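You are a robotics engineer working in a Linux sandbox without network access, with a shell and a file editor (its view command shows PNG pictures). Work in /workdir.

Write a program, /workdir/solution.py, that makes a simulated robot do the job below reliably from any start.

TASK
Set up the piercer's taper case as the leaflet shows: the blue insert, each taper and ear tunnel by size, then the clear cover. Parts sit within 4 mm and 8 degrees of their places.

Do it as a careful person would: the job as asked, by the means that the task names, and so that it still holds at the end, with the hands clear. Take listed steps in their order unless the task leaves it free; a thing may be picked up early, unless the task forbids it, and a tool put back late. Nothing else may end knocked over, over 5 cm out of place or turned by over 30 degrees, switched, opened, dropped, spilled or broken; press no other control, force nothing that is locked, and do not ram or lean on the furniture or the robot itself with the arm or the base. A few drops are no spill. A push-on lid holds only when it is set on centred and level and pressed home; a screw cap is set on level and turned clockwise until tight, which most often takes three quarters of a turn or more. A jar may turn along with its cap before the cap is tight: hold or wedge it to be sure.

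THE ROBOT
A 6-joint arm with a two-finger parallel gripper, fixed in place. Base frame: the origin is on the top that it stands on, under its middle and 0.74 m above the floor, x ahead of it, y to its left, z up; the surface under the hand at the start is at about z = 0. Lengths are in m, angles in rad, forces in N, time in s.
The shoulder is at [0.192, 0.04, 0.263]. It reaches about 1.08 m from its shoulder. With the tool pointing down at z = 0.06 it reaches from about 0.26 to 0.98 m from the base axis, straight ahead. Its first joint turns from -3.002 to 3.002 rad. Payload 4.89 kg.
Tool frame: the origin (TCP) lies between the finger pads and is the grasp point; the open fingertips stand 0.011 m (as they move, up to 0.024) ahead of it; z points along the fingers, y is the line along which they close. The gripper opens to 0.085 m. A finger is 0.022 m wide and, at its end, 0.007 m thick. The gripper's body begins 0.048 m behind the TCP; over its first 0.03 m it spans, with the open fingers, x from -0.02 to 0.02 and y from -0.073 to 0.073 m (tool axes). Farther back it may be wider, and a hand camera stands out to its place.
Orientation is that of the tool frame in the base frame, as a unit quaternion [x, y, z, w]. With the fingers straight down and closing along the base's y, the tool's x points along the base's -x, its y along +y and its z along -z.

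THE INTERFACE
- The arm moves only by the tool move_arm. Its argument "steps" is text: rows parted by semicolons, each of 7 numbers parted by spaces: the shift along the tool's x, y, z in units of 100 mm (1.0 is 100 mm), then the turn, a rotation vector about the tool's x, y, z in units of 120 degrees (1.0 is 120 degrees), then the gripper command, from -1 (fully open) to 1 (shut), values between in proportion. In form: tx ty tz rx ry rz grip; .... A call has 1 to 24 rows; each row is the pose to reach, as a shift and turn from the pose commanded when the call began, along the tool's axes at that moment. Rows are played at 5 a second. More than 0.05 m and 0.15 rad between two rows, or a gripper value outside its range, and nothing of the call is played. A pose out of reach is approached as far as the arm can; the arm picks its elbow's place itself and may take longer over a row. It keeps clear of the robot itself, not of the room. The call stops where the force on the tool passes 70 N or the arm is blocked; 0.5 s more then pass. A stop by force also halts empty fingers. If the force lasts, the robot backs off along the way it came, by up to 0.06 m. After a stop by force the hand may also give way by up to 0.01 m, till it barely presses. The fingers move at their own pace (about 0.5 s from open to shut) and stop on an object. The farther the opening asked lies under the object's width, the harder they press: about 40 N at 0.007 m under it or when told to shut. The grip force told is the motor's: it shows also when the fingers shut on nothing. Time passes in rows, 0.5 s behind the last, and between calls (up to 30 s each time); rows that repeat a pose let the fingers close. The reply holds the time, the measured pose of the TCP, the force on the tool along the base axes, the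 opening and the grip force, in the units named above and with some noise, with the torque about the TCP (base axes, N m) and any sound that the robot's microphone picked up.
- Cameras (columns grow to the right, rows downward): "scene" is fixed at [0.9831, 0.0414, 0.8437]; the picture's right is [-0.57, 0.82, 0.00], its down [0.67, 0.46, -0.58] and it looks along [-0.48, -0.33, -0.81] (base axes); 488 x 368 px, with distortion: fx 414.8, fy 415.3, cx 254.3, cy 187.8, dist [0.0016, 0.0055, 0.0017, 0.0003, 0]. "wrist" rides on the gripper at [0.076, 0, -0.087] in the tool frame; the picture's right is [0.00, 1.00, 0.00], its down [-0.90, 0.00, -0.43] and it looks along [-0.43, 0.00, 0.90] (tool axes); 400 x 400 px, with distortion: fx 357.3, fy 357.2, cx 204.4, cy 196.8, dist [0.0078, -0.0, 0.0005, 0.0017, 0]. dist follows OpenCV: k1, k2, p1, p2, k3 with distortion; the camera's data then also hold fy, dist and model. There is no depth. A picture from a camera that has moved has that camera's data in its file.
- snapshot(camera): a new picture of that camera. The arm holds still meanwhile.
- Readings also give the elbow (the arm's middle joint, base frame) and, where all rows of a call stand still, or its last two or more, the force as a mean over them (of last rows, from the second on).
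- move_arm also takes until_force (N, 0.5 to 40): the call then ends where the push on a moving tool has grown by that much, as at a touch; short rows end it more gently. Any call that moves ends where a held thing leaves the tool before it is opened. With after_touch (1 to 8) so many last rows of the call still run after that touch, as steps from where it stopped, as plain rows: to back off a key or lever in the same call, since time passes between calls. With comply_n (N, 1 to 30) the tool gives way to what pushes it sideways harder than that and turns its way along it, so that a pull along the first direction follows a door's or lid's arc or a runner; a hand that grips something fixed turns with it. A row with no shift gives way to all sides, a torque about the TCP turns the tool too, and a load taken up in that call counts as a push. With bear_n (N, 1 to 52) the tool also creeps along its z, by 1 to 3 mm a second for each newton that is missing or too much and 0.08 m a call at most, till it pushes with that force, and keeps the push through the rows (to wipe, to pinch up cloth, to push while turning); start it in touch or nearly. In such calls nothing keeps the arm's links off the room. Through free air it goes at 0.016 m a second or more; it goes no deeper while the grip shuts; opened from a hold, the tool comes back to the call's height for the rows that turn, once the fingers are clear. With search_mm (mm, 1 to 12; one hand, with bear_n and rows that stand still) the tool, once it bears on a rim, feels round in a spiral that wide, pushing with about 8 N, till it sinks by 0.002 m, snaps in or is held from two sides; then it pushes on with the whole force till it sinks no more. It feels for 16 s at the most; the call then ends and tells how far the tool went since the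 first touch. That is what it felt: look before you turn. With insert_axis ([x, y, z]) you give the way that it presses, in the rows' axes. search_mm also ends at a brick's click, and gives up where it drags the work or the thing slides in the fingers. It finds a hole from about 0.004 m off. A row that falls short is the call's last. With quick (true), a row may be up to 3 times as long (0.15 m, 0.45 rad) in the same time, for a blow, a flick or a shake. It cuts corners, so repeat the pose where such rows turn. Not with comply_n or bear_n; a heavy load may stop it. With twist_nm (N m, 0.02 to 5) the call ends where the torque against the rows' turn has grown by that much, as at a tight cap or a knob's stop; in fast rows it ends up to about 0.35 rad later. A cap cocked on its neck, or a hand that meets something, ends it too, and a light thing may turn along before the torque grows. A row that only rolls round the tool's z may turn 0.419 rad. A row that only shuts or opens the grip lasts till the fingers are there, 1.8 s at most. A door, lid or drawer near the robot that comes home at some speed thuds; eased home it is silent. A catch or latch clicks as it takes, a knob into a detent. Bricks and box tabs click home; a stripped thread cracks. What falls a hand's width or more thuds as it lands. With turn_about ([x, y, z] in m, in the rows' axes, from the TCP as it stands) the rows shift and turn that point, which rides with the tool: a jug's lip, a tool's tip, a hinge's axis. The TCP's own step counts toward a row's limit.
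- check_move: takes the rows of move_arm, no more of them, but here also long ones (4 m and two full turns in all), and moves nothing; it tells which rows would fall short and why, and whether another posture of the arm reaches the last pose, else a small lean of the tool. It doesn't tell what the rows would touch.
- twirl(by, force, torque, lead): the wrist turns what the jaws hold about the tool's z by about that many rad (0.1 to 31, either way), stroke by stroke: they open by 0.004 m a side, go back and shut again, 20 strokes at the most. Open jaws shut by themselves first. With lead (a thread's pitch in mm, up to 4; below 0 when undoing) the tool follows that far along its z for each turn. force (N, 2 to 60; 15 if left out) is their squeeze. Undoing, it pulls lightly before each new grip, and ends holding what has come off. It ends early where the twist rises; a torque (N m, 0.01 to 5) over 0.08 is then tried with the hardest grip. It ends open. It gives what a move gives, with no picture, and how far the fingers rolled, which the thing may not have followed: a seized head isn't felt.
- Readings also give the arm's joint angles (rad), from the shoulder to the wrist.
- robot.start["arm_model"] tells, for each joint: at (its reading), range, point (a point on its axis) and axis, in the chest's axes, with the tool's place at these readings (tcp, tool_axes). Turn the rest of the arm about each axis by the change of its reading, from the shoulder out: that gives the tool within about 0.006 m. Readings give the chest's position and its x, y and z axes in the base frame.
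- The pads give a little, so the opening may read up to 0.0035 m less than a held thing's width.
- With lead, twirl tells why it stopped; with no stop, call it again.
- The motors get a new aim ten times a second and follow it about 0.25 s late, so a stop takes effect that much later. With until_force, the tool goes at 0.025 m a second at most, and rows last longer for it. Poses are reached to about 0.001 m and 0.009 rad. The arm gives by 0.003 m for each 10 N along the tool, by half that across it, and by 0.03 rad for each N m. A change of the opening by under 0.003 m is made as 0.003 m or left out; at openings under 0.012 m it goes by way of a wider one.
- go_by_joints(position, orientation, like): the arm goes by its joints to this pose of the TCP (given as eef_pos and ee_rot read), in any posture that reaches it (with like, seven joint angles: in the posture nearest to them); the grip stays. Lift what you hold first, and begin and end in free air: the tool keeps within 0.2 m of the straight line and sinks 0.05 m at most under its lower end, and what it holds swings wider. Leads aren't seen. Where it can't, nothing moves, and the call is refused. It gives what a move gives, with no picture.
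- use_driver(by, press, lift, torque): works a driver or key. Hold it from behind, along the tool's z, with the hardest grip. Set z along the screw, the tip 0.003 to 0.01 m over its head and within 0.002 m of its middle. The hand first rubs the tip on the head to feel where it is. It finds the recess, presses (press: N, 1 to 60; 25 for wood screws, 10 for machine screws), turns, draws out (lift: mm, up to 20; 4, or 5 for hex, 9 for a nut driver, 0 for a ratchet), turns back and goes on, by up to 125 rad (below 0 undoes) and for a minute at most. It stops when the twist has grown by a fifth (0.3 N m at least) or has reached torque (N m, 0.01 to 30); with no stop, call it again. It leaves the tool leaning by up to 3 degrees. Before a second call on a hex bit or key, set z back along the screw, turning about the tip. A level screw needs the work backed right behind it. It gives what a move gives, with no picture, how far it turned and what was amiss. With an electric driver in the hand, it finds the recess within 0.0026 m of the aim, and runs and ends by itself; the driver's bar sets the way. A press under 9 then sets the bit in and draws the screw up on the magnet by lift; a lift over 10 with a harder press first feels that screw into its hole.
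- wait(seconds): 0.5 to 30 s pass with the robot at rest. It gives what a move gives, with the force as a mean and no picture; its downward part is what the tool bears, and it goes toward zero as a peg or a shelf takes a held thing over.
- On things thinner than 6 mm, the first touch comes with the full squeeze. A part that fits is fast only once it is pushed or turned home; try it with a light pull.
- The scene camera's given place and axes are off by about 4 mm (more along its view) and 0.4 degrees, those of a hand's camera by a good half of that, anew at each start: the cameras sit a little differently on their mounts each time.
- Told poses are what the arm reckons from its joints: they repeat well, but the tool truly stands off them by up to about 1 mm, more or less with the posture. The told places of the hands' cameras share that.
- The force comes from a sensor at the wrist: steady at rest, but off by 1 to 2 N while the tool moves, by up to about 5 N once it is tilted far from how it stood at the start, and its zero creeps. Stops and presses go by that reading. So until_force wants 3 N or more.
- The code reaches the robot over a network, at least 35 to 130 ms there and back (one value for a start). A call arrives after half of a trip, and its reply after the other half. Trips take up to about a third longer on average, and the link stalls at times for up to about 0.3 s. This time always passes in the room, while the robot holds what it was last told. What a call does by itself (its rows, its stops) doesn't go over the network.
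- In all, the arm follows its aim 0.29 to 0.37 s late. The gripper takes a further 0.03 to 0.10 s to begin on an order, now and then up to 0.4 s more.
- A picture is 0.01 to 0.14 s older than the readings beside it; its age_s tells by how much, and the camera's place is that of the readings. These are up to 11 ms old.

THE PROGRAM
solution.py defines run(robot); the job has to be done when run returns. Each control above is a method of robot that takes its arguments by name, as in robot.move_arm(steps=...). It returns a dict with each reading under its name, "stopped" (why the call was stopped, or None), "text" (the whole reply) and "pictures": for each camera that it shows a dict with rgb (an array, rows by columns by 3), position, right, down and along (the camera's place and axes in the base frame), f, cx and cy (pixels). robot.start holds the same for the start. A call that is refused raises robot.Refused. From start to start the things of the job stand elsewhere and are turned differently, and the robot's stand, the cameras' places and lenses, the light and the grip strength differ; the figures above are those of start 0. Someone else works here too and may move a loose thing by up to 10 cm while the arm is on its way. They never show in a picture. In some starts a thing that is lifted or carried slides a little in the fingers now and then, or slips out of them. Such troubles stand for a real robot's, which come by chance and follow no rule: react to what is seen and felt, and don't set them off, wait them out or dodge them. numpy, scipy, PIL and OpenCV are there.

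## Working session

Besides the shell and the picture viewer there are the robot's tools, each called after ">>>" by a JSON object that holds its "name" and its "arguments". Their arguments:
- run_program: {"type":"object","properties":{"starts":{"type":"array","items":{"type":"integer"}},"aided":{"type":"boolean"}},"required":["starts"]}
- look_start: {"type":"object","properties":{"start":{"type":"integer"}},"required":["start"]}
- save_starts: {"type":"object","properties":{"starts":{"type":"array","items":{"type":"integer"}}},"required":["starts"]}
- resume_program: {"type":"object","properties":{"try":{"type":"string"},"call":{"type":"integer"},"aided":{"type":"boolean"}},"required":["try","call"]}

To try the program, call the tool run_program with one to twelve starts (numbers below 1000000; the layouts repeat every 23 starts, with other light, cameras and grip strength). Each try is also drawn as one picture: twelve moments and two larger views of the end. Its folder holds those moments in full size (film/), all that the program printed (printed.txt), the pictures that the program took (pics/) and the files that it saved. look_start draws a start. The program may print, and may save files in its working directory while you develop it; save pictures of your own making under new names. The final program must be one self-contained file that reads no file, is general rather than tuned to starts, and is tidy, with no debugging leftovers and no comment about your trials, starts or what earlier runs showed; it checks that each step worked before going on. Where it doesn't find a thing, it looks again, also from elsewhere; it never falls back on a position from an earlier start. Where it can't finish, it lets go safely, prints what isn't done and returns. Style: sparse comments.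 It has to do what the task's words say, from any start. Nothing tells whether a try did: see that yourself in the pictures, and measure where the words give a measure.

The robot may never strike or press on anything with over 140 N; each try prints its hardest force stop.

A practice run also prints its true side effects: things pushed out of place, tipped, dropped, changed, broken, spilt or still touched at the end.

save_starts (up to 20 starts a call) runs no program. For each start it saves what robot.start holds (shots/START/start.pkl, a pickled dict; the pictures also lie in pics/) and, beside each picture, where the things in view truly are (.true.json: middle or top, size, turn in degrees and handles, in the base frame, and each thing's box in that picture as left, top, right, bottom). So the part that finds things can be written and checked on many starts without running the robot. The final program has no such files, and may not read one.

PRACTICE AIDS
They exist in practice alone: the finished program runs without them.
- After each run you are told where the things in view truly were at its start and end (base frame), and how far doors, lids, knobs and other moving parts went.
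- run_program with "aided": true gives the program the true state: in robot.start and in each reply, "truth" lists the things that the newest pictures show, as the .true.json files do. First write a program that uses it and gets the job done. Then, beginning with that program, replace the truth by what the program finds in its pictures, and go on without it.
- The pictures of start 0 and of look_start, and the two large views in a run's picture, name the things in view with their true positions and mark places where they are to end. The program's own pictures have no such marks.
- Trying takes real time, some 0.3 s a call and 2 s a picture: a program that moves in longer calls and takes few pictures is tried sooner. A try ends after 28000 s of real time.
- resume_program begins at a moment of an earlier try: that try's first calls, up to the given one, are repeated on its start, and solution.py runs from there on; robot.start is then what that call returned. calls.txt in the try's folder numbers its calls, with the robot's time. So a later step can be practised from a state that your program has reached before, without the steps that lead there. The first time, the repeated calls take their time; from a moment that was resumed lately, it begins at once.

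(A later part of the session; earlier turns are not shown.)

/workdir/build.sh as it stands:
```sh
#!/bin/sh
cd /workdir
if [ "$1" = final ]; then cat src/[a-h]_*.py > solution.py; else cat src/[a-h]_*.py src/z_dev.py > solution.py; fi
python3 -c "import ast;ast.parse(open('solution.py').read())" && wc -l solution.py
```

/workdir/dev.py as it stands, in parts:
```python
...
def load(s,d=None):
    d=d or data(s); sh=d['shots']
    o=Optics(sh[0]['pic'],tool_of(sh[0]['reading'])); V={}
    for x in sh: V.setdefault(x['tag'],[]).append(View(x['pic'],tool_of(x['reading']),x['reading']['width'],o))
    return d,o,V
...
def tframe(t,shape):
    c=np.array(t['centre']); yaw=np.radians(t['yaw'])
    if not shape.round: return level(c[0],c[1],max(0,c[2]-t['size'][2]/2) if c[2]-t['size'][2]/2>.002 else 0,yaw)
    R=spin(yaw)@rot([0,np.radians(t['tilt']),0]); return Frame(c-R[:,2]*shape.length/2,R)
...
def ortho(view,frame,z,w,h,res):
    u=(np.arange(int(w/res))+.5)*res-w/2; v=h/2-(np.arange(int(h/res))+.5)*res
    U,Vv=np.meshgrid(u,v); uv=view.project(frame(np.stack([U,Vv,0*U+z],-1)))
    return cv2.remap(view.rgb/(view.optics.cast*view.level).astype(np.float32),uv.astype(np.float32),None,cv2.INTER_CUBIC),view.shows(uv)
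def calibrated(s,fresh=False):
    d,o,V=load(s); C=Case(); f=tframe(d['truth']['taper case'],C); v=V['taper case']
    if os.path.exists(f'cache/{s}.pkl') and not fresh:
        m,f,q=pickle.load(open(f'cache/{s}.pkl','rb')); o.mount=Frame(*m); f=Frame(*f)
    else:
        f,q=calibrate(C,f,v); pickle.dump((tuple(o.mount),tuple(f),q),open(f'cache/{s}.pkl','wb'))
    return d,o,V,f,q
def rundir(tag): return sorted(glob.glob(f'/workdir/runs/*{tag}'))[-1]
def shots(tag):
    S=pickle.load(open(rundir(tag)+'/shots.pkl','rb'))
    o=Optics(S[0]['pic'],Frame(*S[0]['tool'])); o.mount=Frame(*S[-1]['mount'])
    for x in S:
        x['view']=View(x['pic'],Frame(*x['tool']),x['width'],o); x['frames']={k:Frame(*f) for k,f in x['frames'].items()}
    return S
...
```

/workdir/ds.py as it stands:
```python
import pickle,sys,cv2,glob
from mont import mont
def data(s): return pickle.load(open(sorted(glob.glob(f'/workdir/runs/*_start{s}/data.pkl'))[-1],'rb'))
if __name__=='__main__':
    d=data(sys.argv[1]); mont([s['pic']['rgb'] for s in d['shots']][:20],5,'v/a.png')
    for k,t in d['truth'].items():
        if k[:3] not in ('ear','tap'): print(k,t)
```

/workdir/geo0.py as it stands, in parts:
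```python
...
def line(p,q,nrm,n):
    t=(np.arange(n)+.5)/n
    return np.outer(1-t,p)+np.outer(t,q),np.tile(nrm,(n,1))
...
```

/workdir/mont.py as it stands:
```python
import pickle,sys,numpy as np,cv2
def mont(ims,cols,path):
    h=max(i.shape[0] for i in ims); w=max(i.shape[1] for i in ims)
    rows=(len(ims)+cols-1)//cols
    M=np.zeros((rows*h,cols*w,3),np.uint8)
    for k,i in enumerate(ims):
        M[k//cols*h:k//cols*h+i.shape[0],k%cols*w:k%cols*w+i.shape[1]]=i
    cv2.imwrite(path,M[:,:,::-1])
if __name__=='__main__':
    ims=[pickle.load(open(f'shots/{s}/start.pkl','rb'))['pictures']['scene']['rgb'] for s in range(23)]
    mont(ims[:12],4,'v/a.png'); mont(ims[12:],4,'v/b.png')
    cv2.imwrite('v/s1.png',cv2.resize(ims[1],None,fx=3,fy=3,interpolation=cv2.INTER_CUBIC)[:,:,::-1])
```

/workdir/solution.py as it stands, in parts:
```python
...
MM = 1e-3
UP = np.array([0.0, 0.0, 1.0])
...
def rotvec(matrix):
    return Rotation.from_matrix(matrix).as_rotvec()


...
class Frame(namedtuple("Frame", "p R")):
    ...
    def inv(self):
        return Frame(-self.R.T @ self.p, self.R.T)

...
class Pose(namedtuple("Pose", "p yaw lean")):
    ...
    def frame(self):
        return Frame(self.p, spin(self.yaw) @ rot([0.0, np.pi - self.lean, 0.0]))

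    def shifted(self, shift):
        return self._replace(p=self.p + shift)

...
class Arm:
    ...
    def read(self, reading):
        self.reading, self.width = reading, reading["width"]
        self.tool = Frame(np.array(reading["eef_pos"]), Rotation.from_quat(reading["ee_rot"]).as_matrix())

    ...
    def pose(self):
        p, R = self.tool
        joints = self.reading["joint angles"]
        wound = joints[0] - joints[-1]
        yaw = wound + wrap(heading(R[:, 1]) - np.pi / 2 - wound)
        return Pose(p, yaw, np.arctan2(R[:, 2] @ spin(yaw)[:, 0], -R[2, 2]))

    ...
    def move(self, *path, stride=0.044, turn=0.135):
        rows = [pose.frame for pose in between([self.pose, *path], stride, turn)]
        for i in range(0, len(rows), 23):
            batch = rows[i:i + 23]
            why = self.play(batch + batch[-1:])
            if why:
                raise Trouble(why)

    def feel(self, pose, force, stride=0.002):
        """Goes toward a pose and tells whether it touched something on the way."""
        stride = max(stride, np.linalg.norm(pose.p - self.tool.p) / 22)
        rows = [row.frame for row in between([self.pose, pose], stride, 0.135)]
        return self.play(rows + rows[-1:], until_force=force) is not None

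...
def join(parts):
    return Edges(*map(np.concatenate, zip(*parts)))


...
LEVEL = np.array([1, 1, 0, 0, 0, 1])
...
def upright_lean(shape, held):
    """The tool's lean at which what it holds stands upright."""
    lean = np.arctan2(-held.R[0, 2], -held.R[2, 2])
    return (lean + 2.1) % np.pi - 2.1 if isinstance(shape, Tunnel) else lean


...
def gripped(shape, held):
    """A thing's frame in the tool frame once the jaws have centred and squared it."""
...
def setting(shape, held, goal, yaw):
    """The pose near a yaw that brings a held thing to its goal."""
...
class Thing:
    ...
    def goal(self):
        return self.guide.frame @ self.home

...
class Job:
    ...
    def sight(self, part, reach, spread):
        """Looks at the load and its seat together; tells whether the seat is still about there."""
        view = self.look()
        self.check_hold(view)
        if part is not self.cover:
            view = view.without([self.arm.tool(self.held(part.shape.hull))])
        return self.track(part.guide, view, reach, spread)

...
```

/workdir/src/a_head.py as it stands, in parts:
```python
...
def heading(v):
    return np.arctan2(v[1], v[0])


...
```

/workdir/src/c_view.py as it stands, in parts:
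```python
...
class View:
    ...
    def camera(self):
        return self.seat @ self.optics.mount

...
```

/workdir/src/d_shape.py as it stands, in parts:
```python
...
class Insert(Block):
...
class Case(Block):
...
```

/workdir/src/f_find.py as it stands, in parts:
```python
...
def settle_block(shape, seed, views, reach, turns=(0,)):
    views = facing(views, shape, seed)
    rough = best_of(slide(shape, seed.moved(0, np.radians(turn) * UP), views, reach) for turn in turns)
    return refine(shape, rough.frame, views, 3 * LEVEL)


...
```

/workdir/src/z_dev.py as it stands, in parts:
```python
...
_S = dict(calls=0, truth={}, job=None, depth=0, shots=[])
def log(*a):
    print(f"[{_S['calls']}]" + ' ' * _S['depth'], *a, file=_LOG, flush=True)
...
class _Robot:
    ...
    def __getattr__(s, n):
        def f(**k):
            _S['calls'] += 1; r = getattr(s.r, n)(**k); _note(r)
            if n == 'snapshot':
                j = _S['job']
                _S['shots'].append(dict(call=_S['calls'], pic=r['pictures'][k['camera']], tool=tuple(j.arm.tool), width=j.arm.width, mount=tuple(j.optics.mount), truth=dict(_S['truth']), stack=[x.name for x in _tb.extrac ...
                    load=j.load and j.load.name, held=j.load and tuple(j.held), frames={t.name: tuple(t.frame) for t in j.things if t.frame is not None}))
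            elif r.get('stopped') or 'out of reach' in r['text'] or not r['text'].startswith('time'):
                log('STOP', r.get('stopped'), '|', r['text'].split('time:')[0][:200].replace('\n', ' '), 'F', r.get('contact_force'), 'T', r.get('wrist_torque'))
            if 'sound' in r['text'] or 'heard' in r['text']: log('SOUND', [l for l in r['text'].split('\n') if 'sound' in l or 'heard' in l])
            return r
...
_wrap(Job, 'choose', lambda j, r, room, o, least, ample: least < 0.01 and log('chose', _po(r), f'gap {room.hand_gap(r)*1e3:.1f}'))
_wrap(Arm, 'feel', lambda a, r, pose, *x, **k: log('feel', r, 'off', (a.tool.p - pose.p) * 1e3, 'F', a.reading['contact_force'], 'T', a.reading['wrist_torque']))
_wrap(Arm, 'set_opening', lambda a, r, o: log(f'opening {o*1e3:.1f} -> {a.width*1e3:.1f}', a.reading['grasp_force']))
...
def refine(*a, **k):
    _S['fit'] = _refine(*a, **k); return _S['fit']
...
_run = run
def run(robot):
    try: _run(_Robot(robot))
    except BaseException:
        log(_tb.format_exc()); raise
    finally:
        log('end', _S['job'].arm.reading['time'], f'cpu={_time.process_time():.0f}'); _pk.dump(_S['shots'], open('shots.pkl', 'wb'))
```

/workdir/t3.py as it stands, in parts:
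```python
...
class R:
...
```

```bash
cd /workdir && sed -n '24,175p' runs/010_start0/log.txt | cut -c1-190
```

```text
[33]  search 14 mm taper q 0.40 (882.1,-335.3,43.3) tilt 4 err [ 0.1  0.7 -0.7] true tilt 0 cpu=27
[33]  search 16 mm taper q 0.45 (881.5,-277.4,44.8) tilt 0 err [-0.5  0.6 -0.2] true tilt 0 cpu=27
[33]  search 18 mm taper q 0.43 (825.7,-335.2,46.2) tilt 0 err [-0.3  0.8 -0.8] true tilt 0 cpu=27
[33]  search 20 mm ear tunnel q 0.74 (430.5,-56.5,8.0) tilt 0 err [-0.5 -0.5  0. ] true tilt 0 cpu=29
[33]  search 20 mm taper q 0.39 (606.8,-85.3,41.6) tilt 0 err [-0.2 -0.3 -0.4] true tilt 0 cpu=29
[37]   settle 20 mm taper q 0.55 (606.7,-84.7,41.6) tilt 0 err [-0.3  0.3 -0.4] true tilt 0
[37]  located 20 mm taper (606.7,-84.7,41.6) tilt 0 err [-0.3  0.3 -0.4] true tilt 0
[37] install insert t=77.2 cpu=29
[42]   settle insert q 0.91 (553.2,-331.4,7.5) yaw 173.5 tilt 0.0 err [ 0.2 -0.4 -0.5] true yaw 173.0 tilt 0
[42]  located insert (553.2,-331.4,7.5) yaw 173.5 tilt 0.0 err [ 0.2 -0.4 -0.5] true yaw 173.0 tilt 0
[42]  pick insert t=90.5 cpu=30
[42]   chose (553.2,-331.4,29.5) yaw -7 lean 0 gap 21.6
[45]   TRUTH insert moved [0.553, -0.331, 0.008] -> [0.604, -0.363, 0.008] tilt 0
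[46]   track insert False q 0.08 (553.2,-331.4,7.5) yaw 173.5 tilt 0.0 err [-50.8  31.6  -0.5] true yaw 173.0 tilt 0
[46]   TROUBLE in pick : the insert is no longer where it was
[51]   settle insert q 0.15 (559.2,-330.8,7.5) yaw 171.8 tilt 0.0 err [-44.8  32.2  -0.5] true yaw 173.0 tilt 0
[57]   settle insert q 0.91 (604.2,-363.0,7.5) yaw 173.5 tilt 0.0 err [ 0.2 -0.  -0.5] true yaw 173.0 tilt 0
[57]   settle insert q 0.65 (638.2,-367.5,7.5) yaw 173.4 tilt 0.0 err [34.2 -4.5 -0.5] true yaw 173.0 tilt 0
[57]   settle insert q 0.69 (569.0,-359.0,7.5) yaw 173.5 tilt 0.0 err [-35.    4.   -0.5] true yaw 173.0 tilt 0
[57]  search insert q 0.91 (604.2,-363.0,7.5) yaw 173.5 tilt 0.0 err [ 0.2 -0.  -0.5] true yaw 173.0 tilt 0 cpu=34
[61]   settle insert q 0.92 (604.1,-362.7,7.5) yaw 173.5 tilt 0.0 err [ 0.1  0.3 -0.5] true yaw 173.0 tilt 0
[61]  located insert (604.1,-362.7,7.5) yaw 173.5 tilt 0.0 err [ 0.1  0.3 -0.5] true yaw 173.0 tilt 0
[61]  pick insert t=130.3 cpu=34
[61]   chose (604.1,-362.7,29.5) yaw -7 lean 0 gap 10.7
[64]   track insert True q 0.90 (604.2,-362.9,7.5) yaw 173.4 tilt 0.0 err [ 0.2  0.1 -0.5] true yaw 173.0 tilt 0
[66]   feel False off [-0.8  0.2  0.5] F [0.3, -0.6, 0.5] T [0.08, 0.03, -0.01]
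[67]   opening 30.0 -> 38.0 39.6
[68]  place insert t=141.1 cpu=34
[68]   chose (564.2,-226.8,34.2) yaw -6 lean 0 gap 6.5
[70]   hold q 0.65 [-1.   0.  30.3] lean 0.4 w 38.0 (565.1,-226.7,136.6) yaw 174.4 tilt 0.6 err [ 1.1  0.3 -0.4] true yaw 175.0 tilt 1
[70]   track case True q 0.81 (567.3,-204.7,7.0) yaw 174.4 tilt 0.0 err [-0.7  0.3 -0. ] true yaw 174.0 tilt 0
[72]   hold q 0.73 [-1.   0.  30.4] lean 0.4 w 38.0 (565.9,-227.4,51.6) yaw 174.4 tilt 0.4 err [ 0.9 -0.4 -0.4] true yaw 175.0 tilt 0
[72]   track case True q 0.81 (567.6,-204.7,7.0) yaw 174.3 tilt 0.0 err [-0.4  0.3 -0. ] true yaw 174.0 tilt 0
[74]   hold q 0.84 [-0.9 -0.  30.4] lean 0.3 w 38.0 (565.2,-226.7,22.7) yaw 174.4 tilt 0.3 err [ 0.2  0.3 -0.3] true yaw 175.0 tilt 0
[74]   track case True q 0.70 (567.6,-204.6,7.0) yaw 174.3 tilt 0.0 err [-0.4  0.4 -0. ] true yaw 174.0 tilt 0
[76]   STOP stopped in row 6: the force on the tool changed by as much as was asked; the commanded pose now lies on the row's line, as far along as the tool got |  F [0.3, -0.7, 0.5] T [0.02
[76]   feel True off [0.2 0.5 3.3] F [0.3, -0.7, 0.5] T [0.02, 0.02, -0.15]
[78]   STOP stopped in row 5: the force on the tool changed by as much as was asked; the commanded pose now lies on the row's line, as far along as the tool got |  F [0.2, 0.4, 2.1] T [0.14,
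[78]   feel True off [0.3 0.2 3.5] F [0.2, 0.4, 2.1] T [0.14, 0.35, -0.01]
[80]   STOP stopped in row 5: the force on the tool changed by as much as was asked; the commanded pose now lies on the row's line, as far along as the tool got |  F [0.6, -0.4, 2.0] T [0.02
[80]   feel True off [ 0.1 -0.7  2.6] F [0.6, -0.4, 2.0] T [0.02, 0.29, 0.03]
[82]   STOP stopped in row 5: the force on the tool changed by as much as was asked; the commanded pose now lies on the row's line, as far along as the tool got |  F [-0.3, 0.1, 1.8] T [0.08
[82]   feel True off [0.6 0.2 4.9] F [-0.3, 0.1, 1.8] T [0.08, 0.08, 0.0]
[84]   STOP stopped in row 5: the force on the tool changed by as much as was asked; the commanded pose now lies on the row's line, as far along as the tool got |  F [0.3, -0.3, 0.2] T [-0.0
[84]   feel True off [-0.1 -0.1  2.9] F [0.3, -0.3, 0.2] T [-0.06, -0.2, 0.01]
[86]   STOP stopped in row 6: the force on the tool changed by as much as was asked; the commanded pose now lies on the row's line, as far along as the tool got |  F [0.7, -0.1, -0.7] T [0.0
[86]   feel True off [ 0.4 -0.6  3.6] F [0.7, -0.1, -0.7] T [0.02, 0.09, -0.02]
[88]   STOP stopped in row 6: the force on the tool changed by as much as was asked; the commanded pose now lies on the row's line, as far along as the tool got |  F [-0.2, -0.1, 0.6] T [0.0
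[88]   feel True off [0.1 0.2 2.5] F [-0.2, -0.1, 0.6] T [0.02, -0.1, 0.0]
[90]   STOP stopped in row 5: the force on the tool changed by as much as was asked; the commanded pose now lies on the row's line, as far along as the tool got |  F [-0.1, -0.2, -1.0] T [0.
[90]   feel True off [-0.2 -0.2  5. ] F [-0.1, -0.2, -1.0] T [0.01, 0.0, 0.01]
[92]   STOP stopped in row 5: the force on the tool changed by as much as was asked; the commanded pose now lies on the row's line, as far along as the tool got |  F [0.4, 0.3, 0.6] T [-0.03
[92]   feel True off [ 0.4 -0.1  2.3] F [0.4, 0.3, 0.6] T [-0.03, -0.03, -0.02]
[93]   opening 44.0 -> 44.5 0.0
[94]   released
[98]   settle insert q 0.83 (564.1,-228.0,11.5) yaw 174.9 tilt 0.0 err [ 0.1 -1.  -2.5] true yaw 174.0 tilt 1
[98]  seated insert True off [1.1 1.6 0. ]
[98] install 10 mm taper t=181.5 cpu=35
[102]   settle 10 mm taper q 0.57 (826.2,-278.3,40.6) tilt 0 err [ 0.2 -0.3 -0.4] true tilt 0
[102]  located 10 mm taper (826.2,-278.3,40.6) tilt 0 err [ 0.2 -0.3 -0.4] true tilt 0
[102]  pick 10 mm taper t=187.0 cpu=35
[102]   chose (826.2,-278.3,47.5) yaw -135 lean 0 gap 15.6
[105]   track 10 mm taper True q 0.51 (825.7,-278.7,40.6) tilt 0 err [-0.3 -0.7 -0.4] true tilt 0
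[107]   feel False off [0.2 0.3 0. ] F [0.3, 0.4, 0.6] T [-0.06, 0.04, -0.01]
[108]   opening 3.7 -> 11.6 31.2
[109]  place 10 mm taper t=199.7 cpu=36
[109]   chose (651.5,-235.8,45.5) yaw -5 lean -0 gap 34.6
[111]   hold q 0.31 [-0.8  0.1 41.5] lean -0.5 w 11.6 (652.8,-236.2,162.5) tilt 1 err [ 0.8 -0.2  0.5] true tilt 0
[111]   track insert True q 0.82 (564.3,-227.3,11.5) yaw 174.4 tilt 0.0 err [ 0.3 -0.3 -2.5] true yaw 174.0 tilt 1
[113]   hold q 0.26 [-1.   0.1 41.5] lean -0.8 w 11.6 (651.4,-235.7,87.5) tilt 0 err [ 0.4  0.3 -0.5] true tilt 0
[113]   track insert True q 0.82 (564.6,-227.2,11.5) yaw 174.4 tilt 0.0 err [ 0.6 -0.2 -2.5] true yaw 174.0 tilt 1
[115]   hold q 0.33 [-1.   0.3 41.5] lean -0.8 w 11.6 (652.3,-235.3,59.7) tilt 0 err [ 0.3 -0.3 -0.3] true tilt 1
[115]   track insert True q 0.77 (564.4,-227.0,11.5) yaw 174.3 tilt 0.0 err [ 0.4 -0.  -2.5] true yaw 174.0 tilt 1
[117]   feel False off [ 0.9 -0.   0.5] F [1.2, 0.0, 2.6] T [0.03, 0.03, 0.0]
[118]   opening 17.7 -> 17.2 0.1
[119]   released
[123]   settle 10 mm taper q 0.44 (651.7,-235.7,38.7) tilt 0 err [-0.3  0.3 -0.3] true tilt 0
[123]  seated 10 mm taper True off [ 0.3 -0.1  0. ]
[123] install 12 mm taper t=220.9 cpu=36
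[127]   settle 12 mm taper q 0.56 (769.9,-335.5,42.0) tilt 0 err [-0.1  0.5  0. ] true tilt 0
[127]  located 12 mm taper (769.9,-335.5,42.0) tilt 0 err [-0.1  0.5  0. ] true tilt 0
[127]  pick 12 mm taper t=226.0 cpu=37
[127]   chose (769.9,-335.5,47.5) yaw -135 lean 0 gap 14.8
[130]   track 12 mm taper True q 0.57 (769.5,-336.3,42.0) tilt 0 err [-0.5 -0.3  0. ] true tilt 0
[132]   feel False off [-0.1 -0.1  0.5] F [0.3, -0.5, 0.7] T [0.06, 0.04, 0.0]
[133]   opening 5.7 -> 13.7 27.4
[134]  place 12 mm taper t=239.1 cpu=37
[134]   chose (620.3,-232.6,46.0) yaw -6 lean 0 gap 13.2
[136]   hold q 0.35 [-0.6  0.1 42. ] lean -0.1 w 13.7 (621.2,-231.6,163.5) tilt 1 err [ 1.2  0.4 -0.5] true tilt 0
[136]   track insert True q 0.83 (564.1,-227.0,11.5) yaw 174.5 tilt 0.0 err [ 0.1 -0.  -2.5] true yaw 174.0 tilt 1
[138]   hold q 0.31 [-0.7  0.3 42. ] lean -0.2 w 13.7 (619.7,-232.7,90.2) tilt 0 err [0.7 0.3 0.2] true tilt 0
[138]   track insert True q 0.81 (564.3,-227.3,11.5) yaw 174.5 tilt 0.0 err [ 0.3 -0.3 -2.5] true yaw 174.0 tilt 1
[140]   hold q 0.29 [-0.7  0.3 42. ] lean -0.1 w 13.7 (619.9,-232.6,60.7) tilt 0 err [ 0.9  0.4 -0.3] true tilt 1
[140]   track insert True q 0.74 (564.4,-227.0,11.5) yaw 174.4 tilt 0.0 err [ 0.4 -0.  -2.5] true yaw 174.0 tilt 1
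[142]   feel False off [ 0.4 -0.1  0.3] F [0.1, -0.4, 0.9] T [0.05, 0.02, 0.01]
[143]   opening 19.7 -> 19.6 0.0
[144]   released
[148]   settle 12 mm taper q 0.38 (619.4,-232.8,40.1) tilt 0 err [-0.6  0.2  0.1] true tilt 0
[148]  seated 12 mm taper True off [0.7 0.4 0. ]
[148] install 14 mm taper t=260.4 cpu=37
[152]   settle 14 mm taper q 0.57 (881.9,-336.0,43.4) tilt 0 err [-0.1 -0.  -0.6] true tilt 0
[152]  located 14 mm taper (881.9,-336.0,43.4) tilt 0 err [-0.1 -0.  -0.6] true tilt 0
[152]  pick 14 mm taper t=265.8 cpu=38
[152]   chose (881.9,-336.0,47.5) yaw -135 lean 0 gap 14.3
[155]   track 14 mm taper True q 0.52 (881.7,-336.7,43.4) tilt 0 err [-0.3 -0.7 -0.6] true tilt 0
[157]   feel False off [-0.1 -0.7 -0.5] F [0.1, 0.0, 0.7] T [0.0, 0.0, 0.01]
[158]   opening 7.7 -> 15.6 29.1
[159]  place 14 mm taper t=278.6 cpu=38
[159]   chose (586.9,-229.2,45.0) yaw -6 lean -0 gap 13.9
[161]   hold q 0.31 [-0.3  0.2 41. ] lean -0.3 w 15.6 (587.7,-227.6,164.7) tilt 0 err [ 0.7  0.4 -0.3] true tilt 0
[161]   track insert True q 0.82 (564.3,-227.1,11.5) yaw 174.6 tilt 0.0 err [ 0.3 -0.1 -2.5] true yaw 174.0 tilt 1
[163]   hold q 0.30 [-0.4  0.2 41. ] lean -0.4 w 15.6 (585.7,-229.7,91.1) tilt 0 err [0.7 0.3 0.1] true tilt 0
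[163]   track insert True q 0.77 (564.8,-227.1,11.5) yaw 174.5 tilt 0.0 err [ 0.8 -0.1 -2.5] true yaw 174.0 tilt 1
[165]   hold q 0.28 [-0.5  0.3 41. ] lean -0.6 w 15.6 (586.2,-229.5,63.0) tilt 0 err [ 0.2  0.5 -0. ] true tilt 1
[165]   track insert True q 0.69 (564.5,-227.2,11.5) yaw 174.4 tilt 0.0 err [ 0.5 -0.2 -2.5] true yaw 174.0 tilt 1
[167]   feel False off [-0.2 -0.   0.3] F [0.5, 0.3, 1.9] T [-0.02, -0.05, 0.01]
[168]   opening 21.7 -> 22.0 0.1
[169]   released
[173]   settle 14 mm taper q 0.37 (585.4,-229.2,43.0) tilt 3 err [0.4 0.8 1. ] true tilt 0
[173]  seated 14 mm taper True off [1.1 1.8 1.6]
[173] install 16 mm taper t=299.9 cpu=39
[177]   settle 16 mm taper q 0.63 (882.0,-278.2,44.8) tilt 0 err [ 0.  -0.2 -0.2] true tilt 0
[177]  located 16 mm taper (882.0,-278.2,44.8) tilt 0 err [ 0.  -0.2 -0.2] true tilt 0
[177]  pick 16 mm taper t=305.4 cpu=39
[177]   chose (882.0,-278.2,47.4) yaw -90 lean 0 gap 33.5
[180]   track 16 mm taper True q 0.59 (882.2,-278.5,44.8) tilt 0 err [ 0.2 -0.5 -0.2] true tilt 0
[182]   feel False off [-0.7  0.6  0.2] F [0.0, -0.1, 0.6] T [0.02, 0.0, 0.0]
[183]   opening 9.7 -> 17.5 29.5
[184]  place 16 mm taper t=317.5 cpu=39
[184]   chose (551.0,-225.8,45.6) yaw -6 lean -0 gap 14.9
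[186]   hold q 0.33 [-1.9  0.2 41.6] lean -0.5 w 17.5 (552.2,-225.4,168.3) tilt 0 err [ 1.2 -0.4  0.3] true tilt 0
[186]   track insert True q 0.82 (564.5,-227.1,11.5) yaw 174.5 tilt 0.0 err [ 0.5 -0.1 -2.5] true yaw 174.0 tilt 1
[188]   hold q 0.35 [-1.9  0.2 41.6] lean -0.5 w 17.5 (551.4,-225.9,93.2) tilt 0 err [0.4 0.1 0.2] true tilt 1
[188]   track insert True q 0.76 (565.0,-227.2,11.5) yaw 174.5 tilt 0.0 err [ 1.  -0.2 -2.5] true yaw 174.0 tilt 1
[190]   hold q 0.33 [-2.   0.2 41.6] lean -0.7 w 17.5 (552.0,-226.3,64.0) tilt 0 err [ 1.  -0.3 -0. ] true tilt 0
[190]   track insert True q 0.67 (564.7,-227.1,11.5) yaw 174.5 tilt 0.0 err [ 0.7 -0.1 -2.5] true yaw 174.0 tilt 1
[192]   feel False off [0.3 0.3 0.2] F [-0.3, -0.1, 1.0] T [0.04, -0.03, 0.02]
[193]   opening 23.7 -> 23.7 0.1
[194]   released
[198]   settle 16 mm taper q 0.30 (550.9,-225.8,43.2) tilt 2 err [-0.1  0.2  0.2] true tilt 0
[198]  seated 16 mm taper False off [-0.2 -0.2  0.2]
[202]   settle 16 mm taper q 0.27 (550.9,-225.7,43.5) tilt 2 err [-0.1  0.3  0.5] true tilt 0
[208]  survey t=354.8 cpu=43
[231]  survey t=388.7 cpu=49
[253]  TROUBLE in locate : the 16 mm taper was not found
[257]   settle 16 mm taper q 0.28 (550.8,-225.7,43.5) tilt 2 err [-0.2  0.3  0.5] true tilt 0
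[263]  survey t=445.2 cpu=58
[286]  survey t=479.5 cpu=65
[308]  TROUBLE in locate : the 16 mm taper was not found
[312]   settle 16 mm taper q 0.29 (550.5,-226.0,43.0) tilt 2 err [-0.5  0.  -0. ] true tilt 0
[318]  survey t=535.9 cpu=73
[341]  survey t=569.9 cpu=79
```

```bash
cd /workdir && cat > t7.py <<'EOF'
from dev import *
X=shots(sys.argv[1]); calls=list(map(int,sys.argv[2:]))
ims=[cv2.resize(x['view'].rgb,None,fx=1.5,fy=1.5,interpolation=cv2.INTER_CUBIC) for x in X if x['call'] in calls]
mont(ims,3,'m.png')
EOF
python3 t7.py 010_start0 46 74 96 98 196 198; grep -n "" runs/010_start0/calls.txt | sed -n 74,80p; python3 - <<'EOF'
import pickle
d=pickle.load(open('/workdir/runs/007_start0/data.pkl','rb'))
for x in d['shots'][:6]: print(x['tag'],x['reading']['eef_pos'],x['reading']['ee_rot'],x['truth']['taper insert']['centre'],x['truth']['taper insert']['yaw'],x['truth']['taper case']['centre'],x['truth']['taper case']['yaw'])
EOF
grep -i -A6 insert runs/007_start0/log.txt | head -30 | cut -c1-250
```

```text
74:74 146.3 s snapshot
75:75 147.5 s move_arm
76:76 149.3 s move_arm
77:77 150.4 s move_arm
78:78 152.0 s move_arm
79:79 153.1 s move_arm
80:80 154.9 s move_arm
insert over err [ 0.3  0.2 -0.5] z 58.5 w 0.0501 0.1 [0.1, -0.4, 0.2] [0.06, 0.0, 0.01]  []
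insert down False err [0.1 0.  0.2] z 29.6 w 0.0501 0.0 [0.6, 0.0, 0.2] [0.0, 0.07, 0.0]  []
insert shut err [0.  0.  0.2] z 29.6 w 0.038 19.9 [0.1, 0.2, 0.5] [-0.03, 0.01, 0.0]  []
insert lifted err [ 0.1 -0.2 -0.1] z 169.9 w 0.038 20.0 [0.6, 0.1, -1.7] [-0.02, 0.08, -0.01]  []
insert over err [ 0.3  0.2 -0.4] z 48.6 w 0.038 19.8 [0.1, -0.3, -1.3] [0.04, 0.02, 0.0]  []
insert hover err [ 0.  -0.1 -0.3] z 45.0 w 0.038 19.3 [0.5, 0.2, -1.2] [-0.05, 0.07, 0.01]  []
insert down True want [ 564.9 -227.    33. ] at [ 564.5 -227.4   37.1] err [-0.2 -0.2  0. ] z 37.1 w 0.038 19.4 [0.7, -0.2, 0.8] [0.04, 0.1, 0.03] stopped in row 8: the force on the tool changed by as much a []
time: 68.5
eef_pos: [0.5649, -0.2276, 0.0313]
ee_rot: [0.065, 0.998, 0.0, 0.001]
contact_force: [1.6, -2.6, 7.6]
mean force: [-0.28, -0.04, 6.35]
wrist_torque: [0.05, 0.21, 0.3]
--
insert searched [ 564.9 -227.6   31.3] err [0. 0. 0.] z 31.3 w 0.038 19.8 [1.6, -2.6, 7.6] [0.05, 0.21, 0.3]  []
insert open err [-0.7  0.7 -0.9] z 30.4 w 0.0428 1.4 [1.9, -2.3, 4.7] [-0.02, 0.13, -0.01]  []
taper0 over err [-1.3  2.1 -3.6] z 74.4 w 0.0237 0.0 [0.5, -0.1, 0.7] [0.0, 0.05, -0.01]  []
taper0 down False err [-1.4  1.6 -4. ] z 47.6 w 0.0237 0.1 [0.4, -0.2, 0.6] [0.03, 0.04, 0.01]  []
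taper0 shut err [-1.4  1.6 -3.9] z 47.7 w 0.0116 28.6 [0.4, -0.1, 0.3] [0.02, 0.05, 0.0]  []
taper0 lifted err [-1.5  1.7 -3.2] z 166.8 w 0.0116 28.1 [0.2, -0.4, -0.2] [0.05, 0.02, -0.02]  []
taper0 over err [-1.4  1.7 -3.5] z 63.5 w 0.0116 28.3 [0.4, -0.4, 0.1] [0.06, 0.03, 0.0]  []
taper0 hover err [-1.9  1.8 -2.9] z 63.6 w 0.0116 28.3 [0.2, -0.1, 0.1] [0.0, 0.03, 0.0]  []Traceback (most recent call last):
  File "<stdin>", line 3, in <module>
TypeError: list indices must be integers or slices, not str
```

View /workdir/m.png

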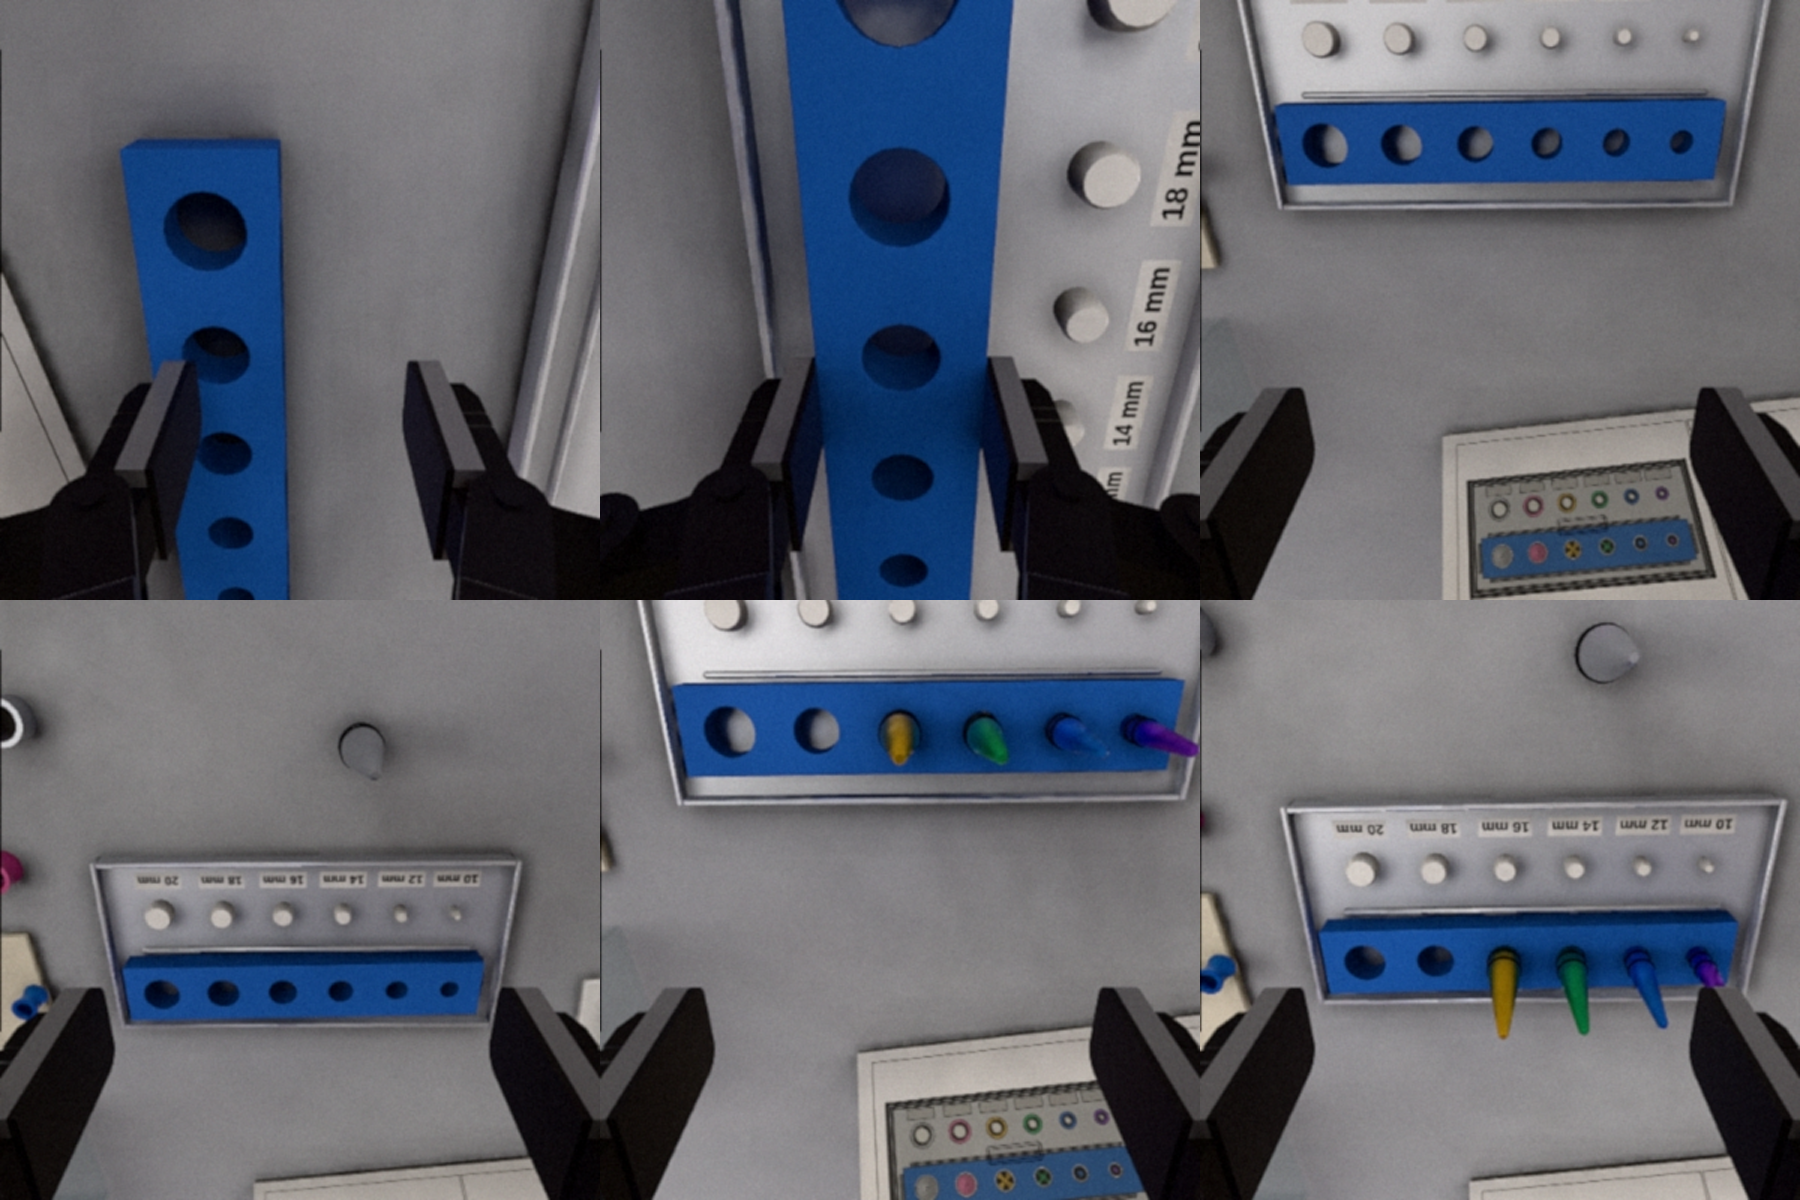

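```bash
cd /workdir && python3 - <<'EOF'
p='src/z_dev.py'; s=open(p).read()
s=s.replace("load=j.load and j.load.name,","placed=[t.name for t in j.things if t.placed], opening=j.arm.opening, spots=j.spots, load=j.load and j.load.name,")
s=s.replace("""'off', (a.tool.p - pose.p) * 1e3, 'F'""","""'off', (a.tool.p - pose.p) * 1e3, 'mrad', rotvec(pose.frame.R.T @ a.tool.R) * 1e3, 'F'""")
s=s.replace("""            elif r.get('stopped') or""","""            elif r.get('stopped') and 'as much as was asked' in r['stopped']: pass
            elif r.get('stopped') or""")
s=s.replace("""    try: _run(_Robot(robot))""","""    try: (_resumed if '_resumed' in globals() else _run)(_Robot(robot))""")
open(p,'w').write(s)
EOF
cat > mkresume.py <<'EOF'
# usage: mkresume.py runtag snapshotcall bodyfile ; resume at call snapshotcall-1 (a move)
import sys,pickle,glob,base64,subprocess,numpy as np
tag,call,body=sys.argv[1],int(sys.argv[2]),open(sys.argv[3]).read()
from dev import shots,rundir
X=shots(tag); x=[x for x in X if x['call']==call][0]
st=pickle.load(open('/workdir/shots/0/start.pkl','rb'))
L=lambda f:[np.asarray(a).tolist() for a in f]
state=dict(frames={k:L(f) for k,f in x['frames'].items()},mount=L(x['mount']),casts=L(X[0]['view'].optics.casts[:12]),load=x['load'],held=x['held'] and L(x['held']),
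  placed=x.get('placed',[]),opening=x.get('opening',x['width']-.008 if x['load'] else x['width']),spots=x.get('spots') and L(x['spots']),model=st['arm_model'],pic={k:np.asarray(st['pictures']['wrist'][k]).tolist() for k in ('position','right','down','along')})
subprocess.run(['./build.sh'])
open('solution.py','a').write(f'''
_STATE = {state!r}
def _resumed(robot):
    F = lambda f: Frame(*map(np.array, f)); s = _STATE
    robot.start = dict(robot.start, arm_model=s['model'], pictures=dict(wrist=s['pic'])); _S['calls'] = {call-1}
    j = Job(robot); j.optics.mount = F(s['mount']); j.optics.casts = s['casts']; j.arm.opening = s['opening']; j.spots = s['spots'] and list(np.array(s['spots']))
    for t in j.things:
        t.frame = F(s['frames'][t.name]) if t.name in s['frames'] else None; t.placed = t.name in s['placed']
        if t.name == s['load']: j.load, j.held = t, F(s['held'])
    T = {{t.name: t for t in j.things}}; a = j.arm
''' + ''.join('    '+l+'\n' for l in body.split('\n')))
print('resume',rundir(tag).split('/')[-1],'at',call-1)
EOF
cat > body.py <<'EOF'
part=j.insert; shape=part.shape; yaw=a.pose.yaw
def hold(view):
    tool=a.tool
    fit = refine(shape, tool @ j.held, [view], (1, 0.5, 0.2, 0.3, 1, 1), tool.R, reaches=(3, 2, 1.5, 1.5))
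    j.held = tool.inv() @ fit.frame
    log('held',j.held.p*1e3,rotvec(j.held.R@gripped(shape,j.held).R.T)*1e3,np.degrees(upright_lean(shape,j.held)),fit.quality)
j.check_hold=hold
def seat(h=0): return setting(shape,j.held,part.goal,yaw).shifted(h*UP)
def rel():
    own=part.goal.inv()@a.tool@j.held; return f'rel {own.p*1e3} mrad {rotvec(own.R)*1e3}'
for h in (.12,.04,.011,.009):
    a.move(seat(h)); j.sight(part,2*MM,LEVEL*(1,1,0,0,0,.3)); log(rel())
for dx,dy in ((0,0),(0,0),(0,-.5),(0,-1),(0,.5),(.5,0),(-.5,0),(1,0),(-1,0),(0,-1.5)):
    aside=part.goal.R@[dx,dy,0]*MM
    a.move(seat(.008).shifted(aside)); log(dx,dy,'above',rel())
    a.feel(seat().shifted(aside),4,.001); log('   ',rel())
EOF
python3 mkresume.py 010_start0 74 body.py; python3 -c "
from dev import *
X=shots('010_start0'); print(X[5]['pic']['right'],X[5]['pic']['position'])"
```

```text
1416 solution.py
resume 010_start0 at 73
[ 0.87  0.5  -0.  ] [ 0.85 -0.18  0.41]
```

>>> {"name": "resume_program", "arguments": {"try": "010_start0", "call": 73, "aided": true}}

```text
start 0: the program ran to its end; ended at 187 s after 28 calls; force stops 0; side effects: wj insert is still touched; picture: runs/011_start0/film.png
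truly, at the start (base frame, m): taper case middle [0.568, -0.205, 0.007], turned 174.0 degrees; taper insert middle [0.553, -0.331, 0.008], turned 173.0 degrees; taper middle [0.826, -0.278, 0.041], turned 180.0 degrees; ear tunnel middle [0.316, -0.253, 0.014], turned 177.0 degrees; taper middle [0.77, -0.336, 0.042], turned 180.0 degrees; ear tunnel middle [0.391, -0.222, 0.014], turned 112.0 degrees; taper middle [0.882, -0.336, 0.044], turned 180.0 degrees; ear tunnel middle [0.256, -0.073, 0.008], turned -42.0 degrees; taper middle [0.882, -0.278, 0.045], turned 180.0 degrees; ear tunnel middle [0.253, -0.284, 0.011], turned -114.0 degrees; taper middle [0.826, -0.336, 0.047], turned 180.0 degrees; ear tunnel middle [0.398, -0.136, 0.008], turned -43.0 degrees; taper middle [0.607, -0.085, 0.042], turned 74.0 degrees; ear tunnel middle [0.431, -0.056, 0.008], turned -114.0 degrees; case cover middle [0.269, -0.367, 0.058], turned 179.0 degrees; twine reel middle [0.19, -0.56, 0.03], turned 130.0 degrees
truly, at the end (base frame, m): taper case middle [0.568, -0.205, 0.007], turned 174.0 degrees; taper insert middle [0.565, -0.225, 0.017], turned 174.0 degrees; taper middle [0.826, -0.278, 0.041], turned 180.0 degrees; taper middle [0.77, -0.336, 0.042], turned 180.0 degrees; ear tunnel middle [0.391, -0.222, 0.014], turned 112.0 degrees; taper middle [0.882, -0.336, 0.044], turned 180.0 degrees; ear tunnel middle [0.256, -0.073, 0.008], turned -42.0 degrees; taper middle [0.882, -0.278, 0.045], turned 180.0 degrees; taper middle [0.826, -0.336, 0.047], turned 180.0 degrees; ear tunnel middle [0.398, -0.136, 0.008], turned -43.0 degrees; taper middle [0.607, -0.085, 0.042], turned 74.0 degrees; ear tunnel middle [0.431, -0.056, 0.008], turned -114.0 degrees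; case cover middle [0.269, -0.367, 0.058], turned 179.0 degrees; drip board middle [0.317, -0.226, 0.003], turned 177.0 degrees; drying rack middle [0.826, -0.307, 0.009], turned 180.0 degrees; leaflet middle [0.717, -0.506, 0.133], turned -178.0 degrees
```

```bash
cd /workdir && cat $(ls -d runs/*|tail -1)/log.txt | cut -c1-200
```

```text
[75] held [-1.1  0.2 30.5] [ 0.3  0.  -4.6] 0.25712008625674143 0.6549925108213682
[75] track case True q 0.79 (567.2,-205.0,7.0) yaw 174.4 tilt 0.0 err [-0.8 -0.  -0. ] true yaw 174.0 tilt 0
[75] rel [ -0.5  -1.5 119.5] mrad [ 6.1 -0.2  5.1]
[77] held [-1.1  0.1 30.6] [ 0.3  0.  -5.3] 0.3341814947914831 0.7191547290698902
[77] track case True q 0.79 (567.6,-204.9,7.0) yaw 174.3 tilt 0.0 err [-0.4  0.1 -0. ] true yaw 174.0 tilt 0
[77] rel [ 0.4  0.5 40.1] mrad [ 4.2 -3.7 -3.8]
[79] held [-1.   0.1 30.6] [ 0.2  0.  -4. ] 0.2446950476970107 0.821742042335304
[79] track case True q 0.74 (567.3,-205.1,7.0) yaw 174.3 tilt 0.0 err [-0.7 -0.1 -0. ] true yaw 174.0 tilt 0
[79] rel [-0.2 -0.3 10.5] mrad [-4.1  3.5  5.5]
[81] held [-1.   0.1 30.5] [ 0.2  0.  -5. ] 0.19333902882931764 0.822542262721706
[81] track case True q 0.72 (567.5,-204.9,7.0) yaw 174.2 tilt 0.0 err [-0.5  0.1 -0. ] true yaw 174.0 tilt 0
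[81] rel [-0.2 -0.3  9.3] mrad [-4.1  2.4 -2.5]
[82] 0 0 above rel [-0.1 -0.2  7.9] mrad [ 4.2 -3.2 -0.5]
[83] feel True off [-0.4 -0.4  2.4] mrad [ 2.4 11.3  2.5] F [0.9, 0.1, 1.7] T [-0.01, -0.14, 0.06]
[83]     rel [0.7 0.5 2.4] mrad [  2.6 -11.3  -2.5]
[84] 0 0 above rel [-0.  -0.6  8. ] mrad [-1.7 -5.5 -2.5]
[85] feel True off [0.4 0.1 2.2] mrad [3.9 1.2 2.5] F [-0.7, 0.8, 1.5] T [0.03, 0.08, -0.01]
[85]     rel [-0.4 -0.   2.2] mrad [ 4.1 -1.2 -2.5]
[86] 0 -0.5 above rel [ 0.7 -0.2  7.9] mrad [-2.2  6.5  5.5]
[87] feel True off [-0.  -0.1  1.9] mrad [ 5.8 -0.9 -1.5] F [-0.7, -0.3, 0.1] T [-0.09, -0.28, 0.09]
[87]     rel [-0.  -0.2  1.9] mrad [6.  0.9 1.5]
[88] 0 -1 above rel [ 0.2 -0.6  8.4] mrad [-1.7 -5.5 -2.5]
[89] feel True off [0.2 0.3 2.2] mrad [ 1.7 -2.7 -1.5] F [0.5, -0.6, 0.3] T [0.07, 0.1, -0.01]
[89]     rel [-0.3 -1.3  2.2] mrad [1.9 2.7 1.5]
[90] 0 0.5 above rel [-0.2  0.2  7.7] mrad [2.  0.7 1.5]
[91] feel True off [-0.1  0.   2.1] mrad [ 1.8 -0.7 -1.5] F [0.8, 0.0, 1.0] T [0.19, 0.38, 0.0]
[91]     rel [0.1 0.5 2.1] mrad [2.  0.7 1.5]
[92] 0.5 0 above rel [0.7 0.2 7.7] mrad [2.  0.7 1.5]
[93] feel True off [0.4 0.1 2.2] mrad [ 4.   3.2 -1.5] F [0.3, 0.3, 1.4] T [0.05, 0.22, -0.09]
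[93]     rel [0.2 0.  2.2] mrad [ 4.2 -3.2  1.5]
[94] -0.5 0 above rel [ 0.4 -0.1  7.9] mrad [-2.1  2.5  1.5]
[95] feel True off [ 0.1 -0.3  5.9] mrad [ 5.8 -0.9 -1.5] F [0.1, 0.0, -1.3] T [0.0, 0.0, -0.02]
[95]     rel [-0.7  0.5  5.9] mrad [6.  0.9 1.5]
[96] 1 0 above rel [1.2 0.3 7.9] mrad [ 0.2 -3.4  1.5]
[97] feel True off [0.3 0.  2.4] mrad [ 4.5 13.1  0.5] F [0.5, 0.2, 0.5] T [0.03, 0.11, -0.03]
[97]     rel [1.1 0.1 2.4] mrad [  4.7 -13.2  -0.5]
[98] -1 0 above rel [-0.1  0.1  7.7] mrad [-3.7 -5.6 -0.5]
[99] feel True off [0.2 0.  2.5] mrad [-0.3 -2.6  0.5] F [-0.2, 0.4, 0.1] T [-0.15, -0.25, 0.02]
[99]     rel [-1.3 -0.1  2.5] mrad [-0.1  2.6 -0.5]
[100] 0 -1.5 above rel [ 0.1 -1.8  8. ] mrad [-0.1  2.6 -0.5]
[101] feel True off [ 0.3 -0.2  4.6] mrad [-0.5 -6.6 -1.5] F [0.0, -0.3, 1.3] T [0.06, -0.11, 0.0]
[101]     rel [-0.5 -1.4  4.6] mrad [-0.2  6.6  1.5]
[101] end 187.2 cpu=1
```

```bash
cd /workdir && cat > t8.py <<'EOF'
from dev import *
C=Case(); I=Insert(); E=[];EI=[]; acc={}
res=0.0001
for s in S:
    d,o,V,f,q=calibrated(s); t=tframe(d['truth']['taper case'],C); own=t.inv()@f; E.append(np.r_[own.p[:2]*1e3,np.degrees(heading(own.R[:,0]))])
    t=tframe(d['truth']['taper insert'],I); g=settle_block(I,t,V['taper insert']+V['survey'],3*MM).frame; own=t.inv()@g; EI.append(np.r_[own.p[:2]*1e3,np.degrees(heading(own.R[:,0]))])
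    for v in V['taper case']+V['taper insert']+V['survey']:
        eye=f.inv()(v.camera.p)
        if eye[2]>.3: continue
        for name,c in (('+x',(.109,.022)),('-x',(-.109,.022))):
            im,sh=ortho(v,f@Frame(np.r_[c,0],np.eye(3)),.009,.030,.056,res)
            if sh.all(): acc.setdefault(name,[]).append((np.degrees(np.arctan2(eye[0]-c[0],eye[2]-.009)),im))
print(np.mean(E,0),np.std(E,0)); print(np.mean(EI,0),np.std(EI,0))
ims=[]
for n in acc:
    L=sorted(acc[n],key=lambda a:a[0]); print(n,[round(a) for a,_ in L])
    for part in np.array_split(np.arange(len(L)),5):
        im=np.clip(np.mean([L[i][1] for i in part],0)*150,0,255).astype(np.uint8)
        sgn=1 if n=='+x' else -1
        x=int(150+sgn*(-2)*10); cv2.line(im,(x,0),(x,100),(255,0,0),1); cv2.line(im,(x,270),(x,290),(255,0,0),1)
        for y in (90,470): cv2.line(im,(0,y),(20,y),(255,0,0),1); cv2.line(im,(280,y),(300,y),(255,0,0),1)
        cv2.putText(im,f'{n} {L[part[0]][0]:.0f}..{L[part[-1]][0]:.0f}',(5,550),0,.6,(255,255,0),1); ims.append(im)
mont(ims,5,'m.png')
EOF
python3 t8.py
```

```text
[-0.17 -0.05  0.18] [0.74 0.52 0.31]
[ 0.02 -0.08 -0.05] [0.61 0.67 0.35]
+x [-47, -47, -47, -39, -39, -38, -38, -38, -38, -38, -37, -25, -23, -23, -22, -22, -20, -20, -15, -3]
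-x [1, 9, 21, 21, 21, 21, 22, 24, 26, 37, 38, 38, 38, 39, 39, 39, 47]
```

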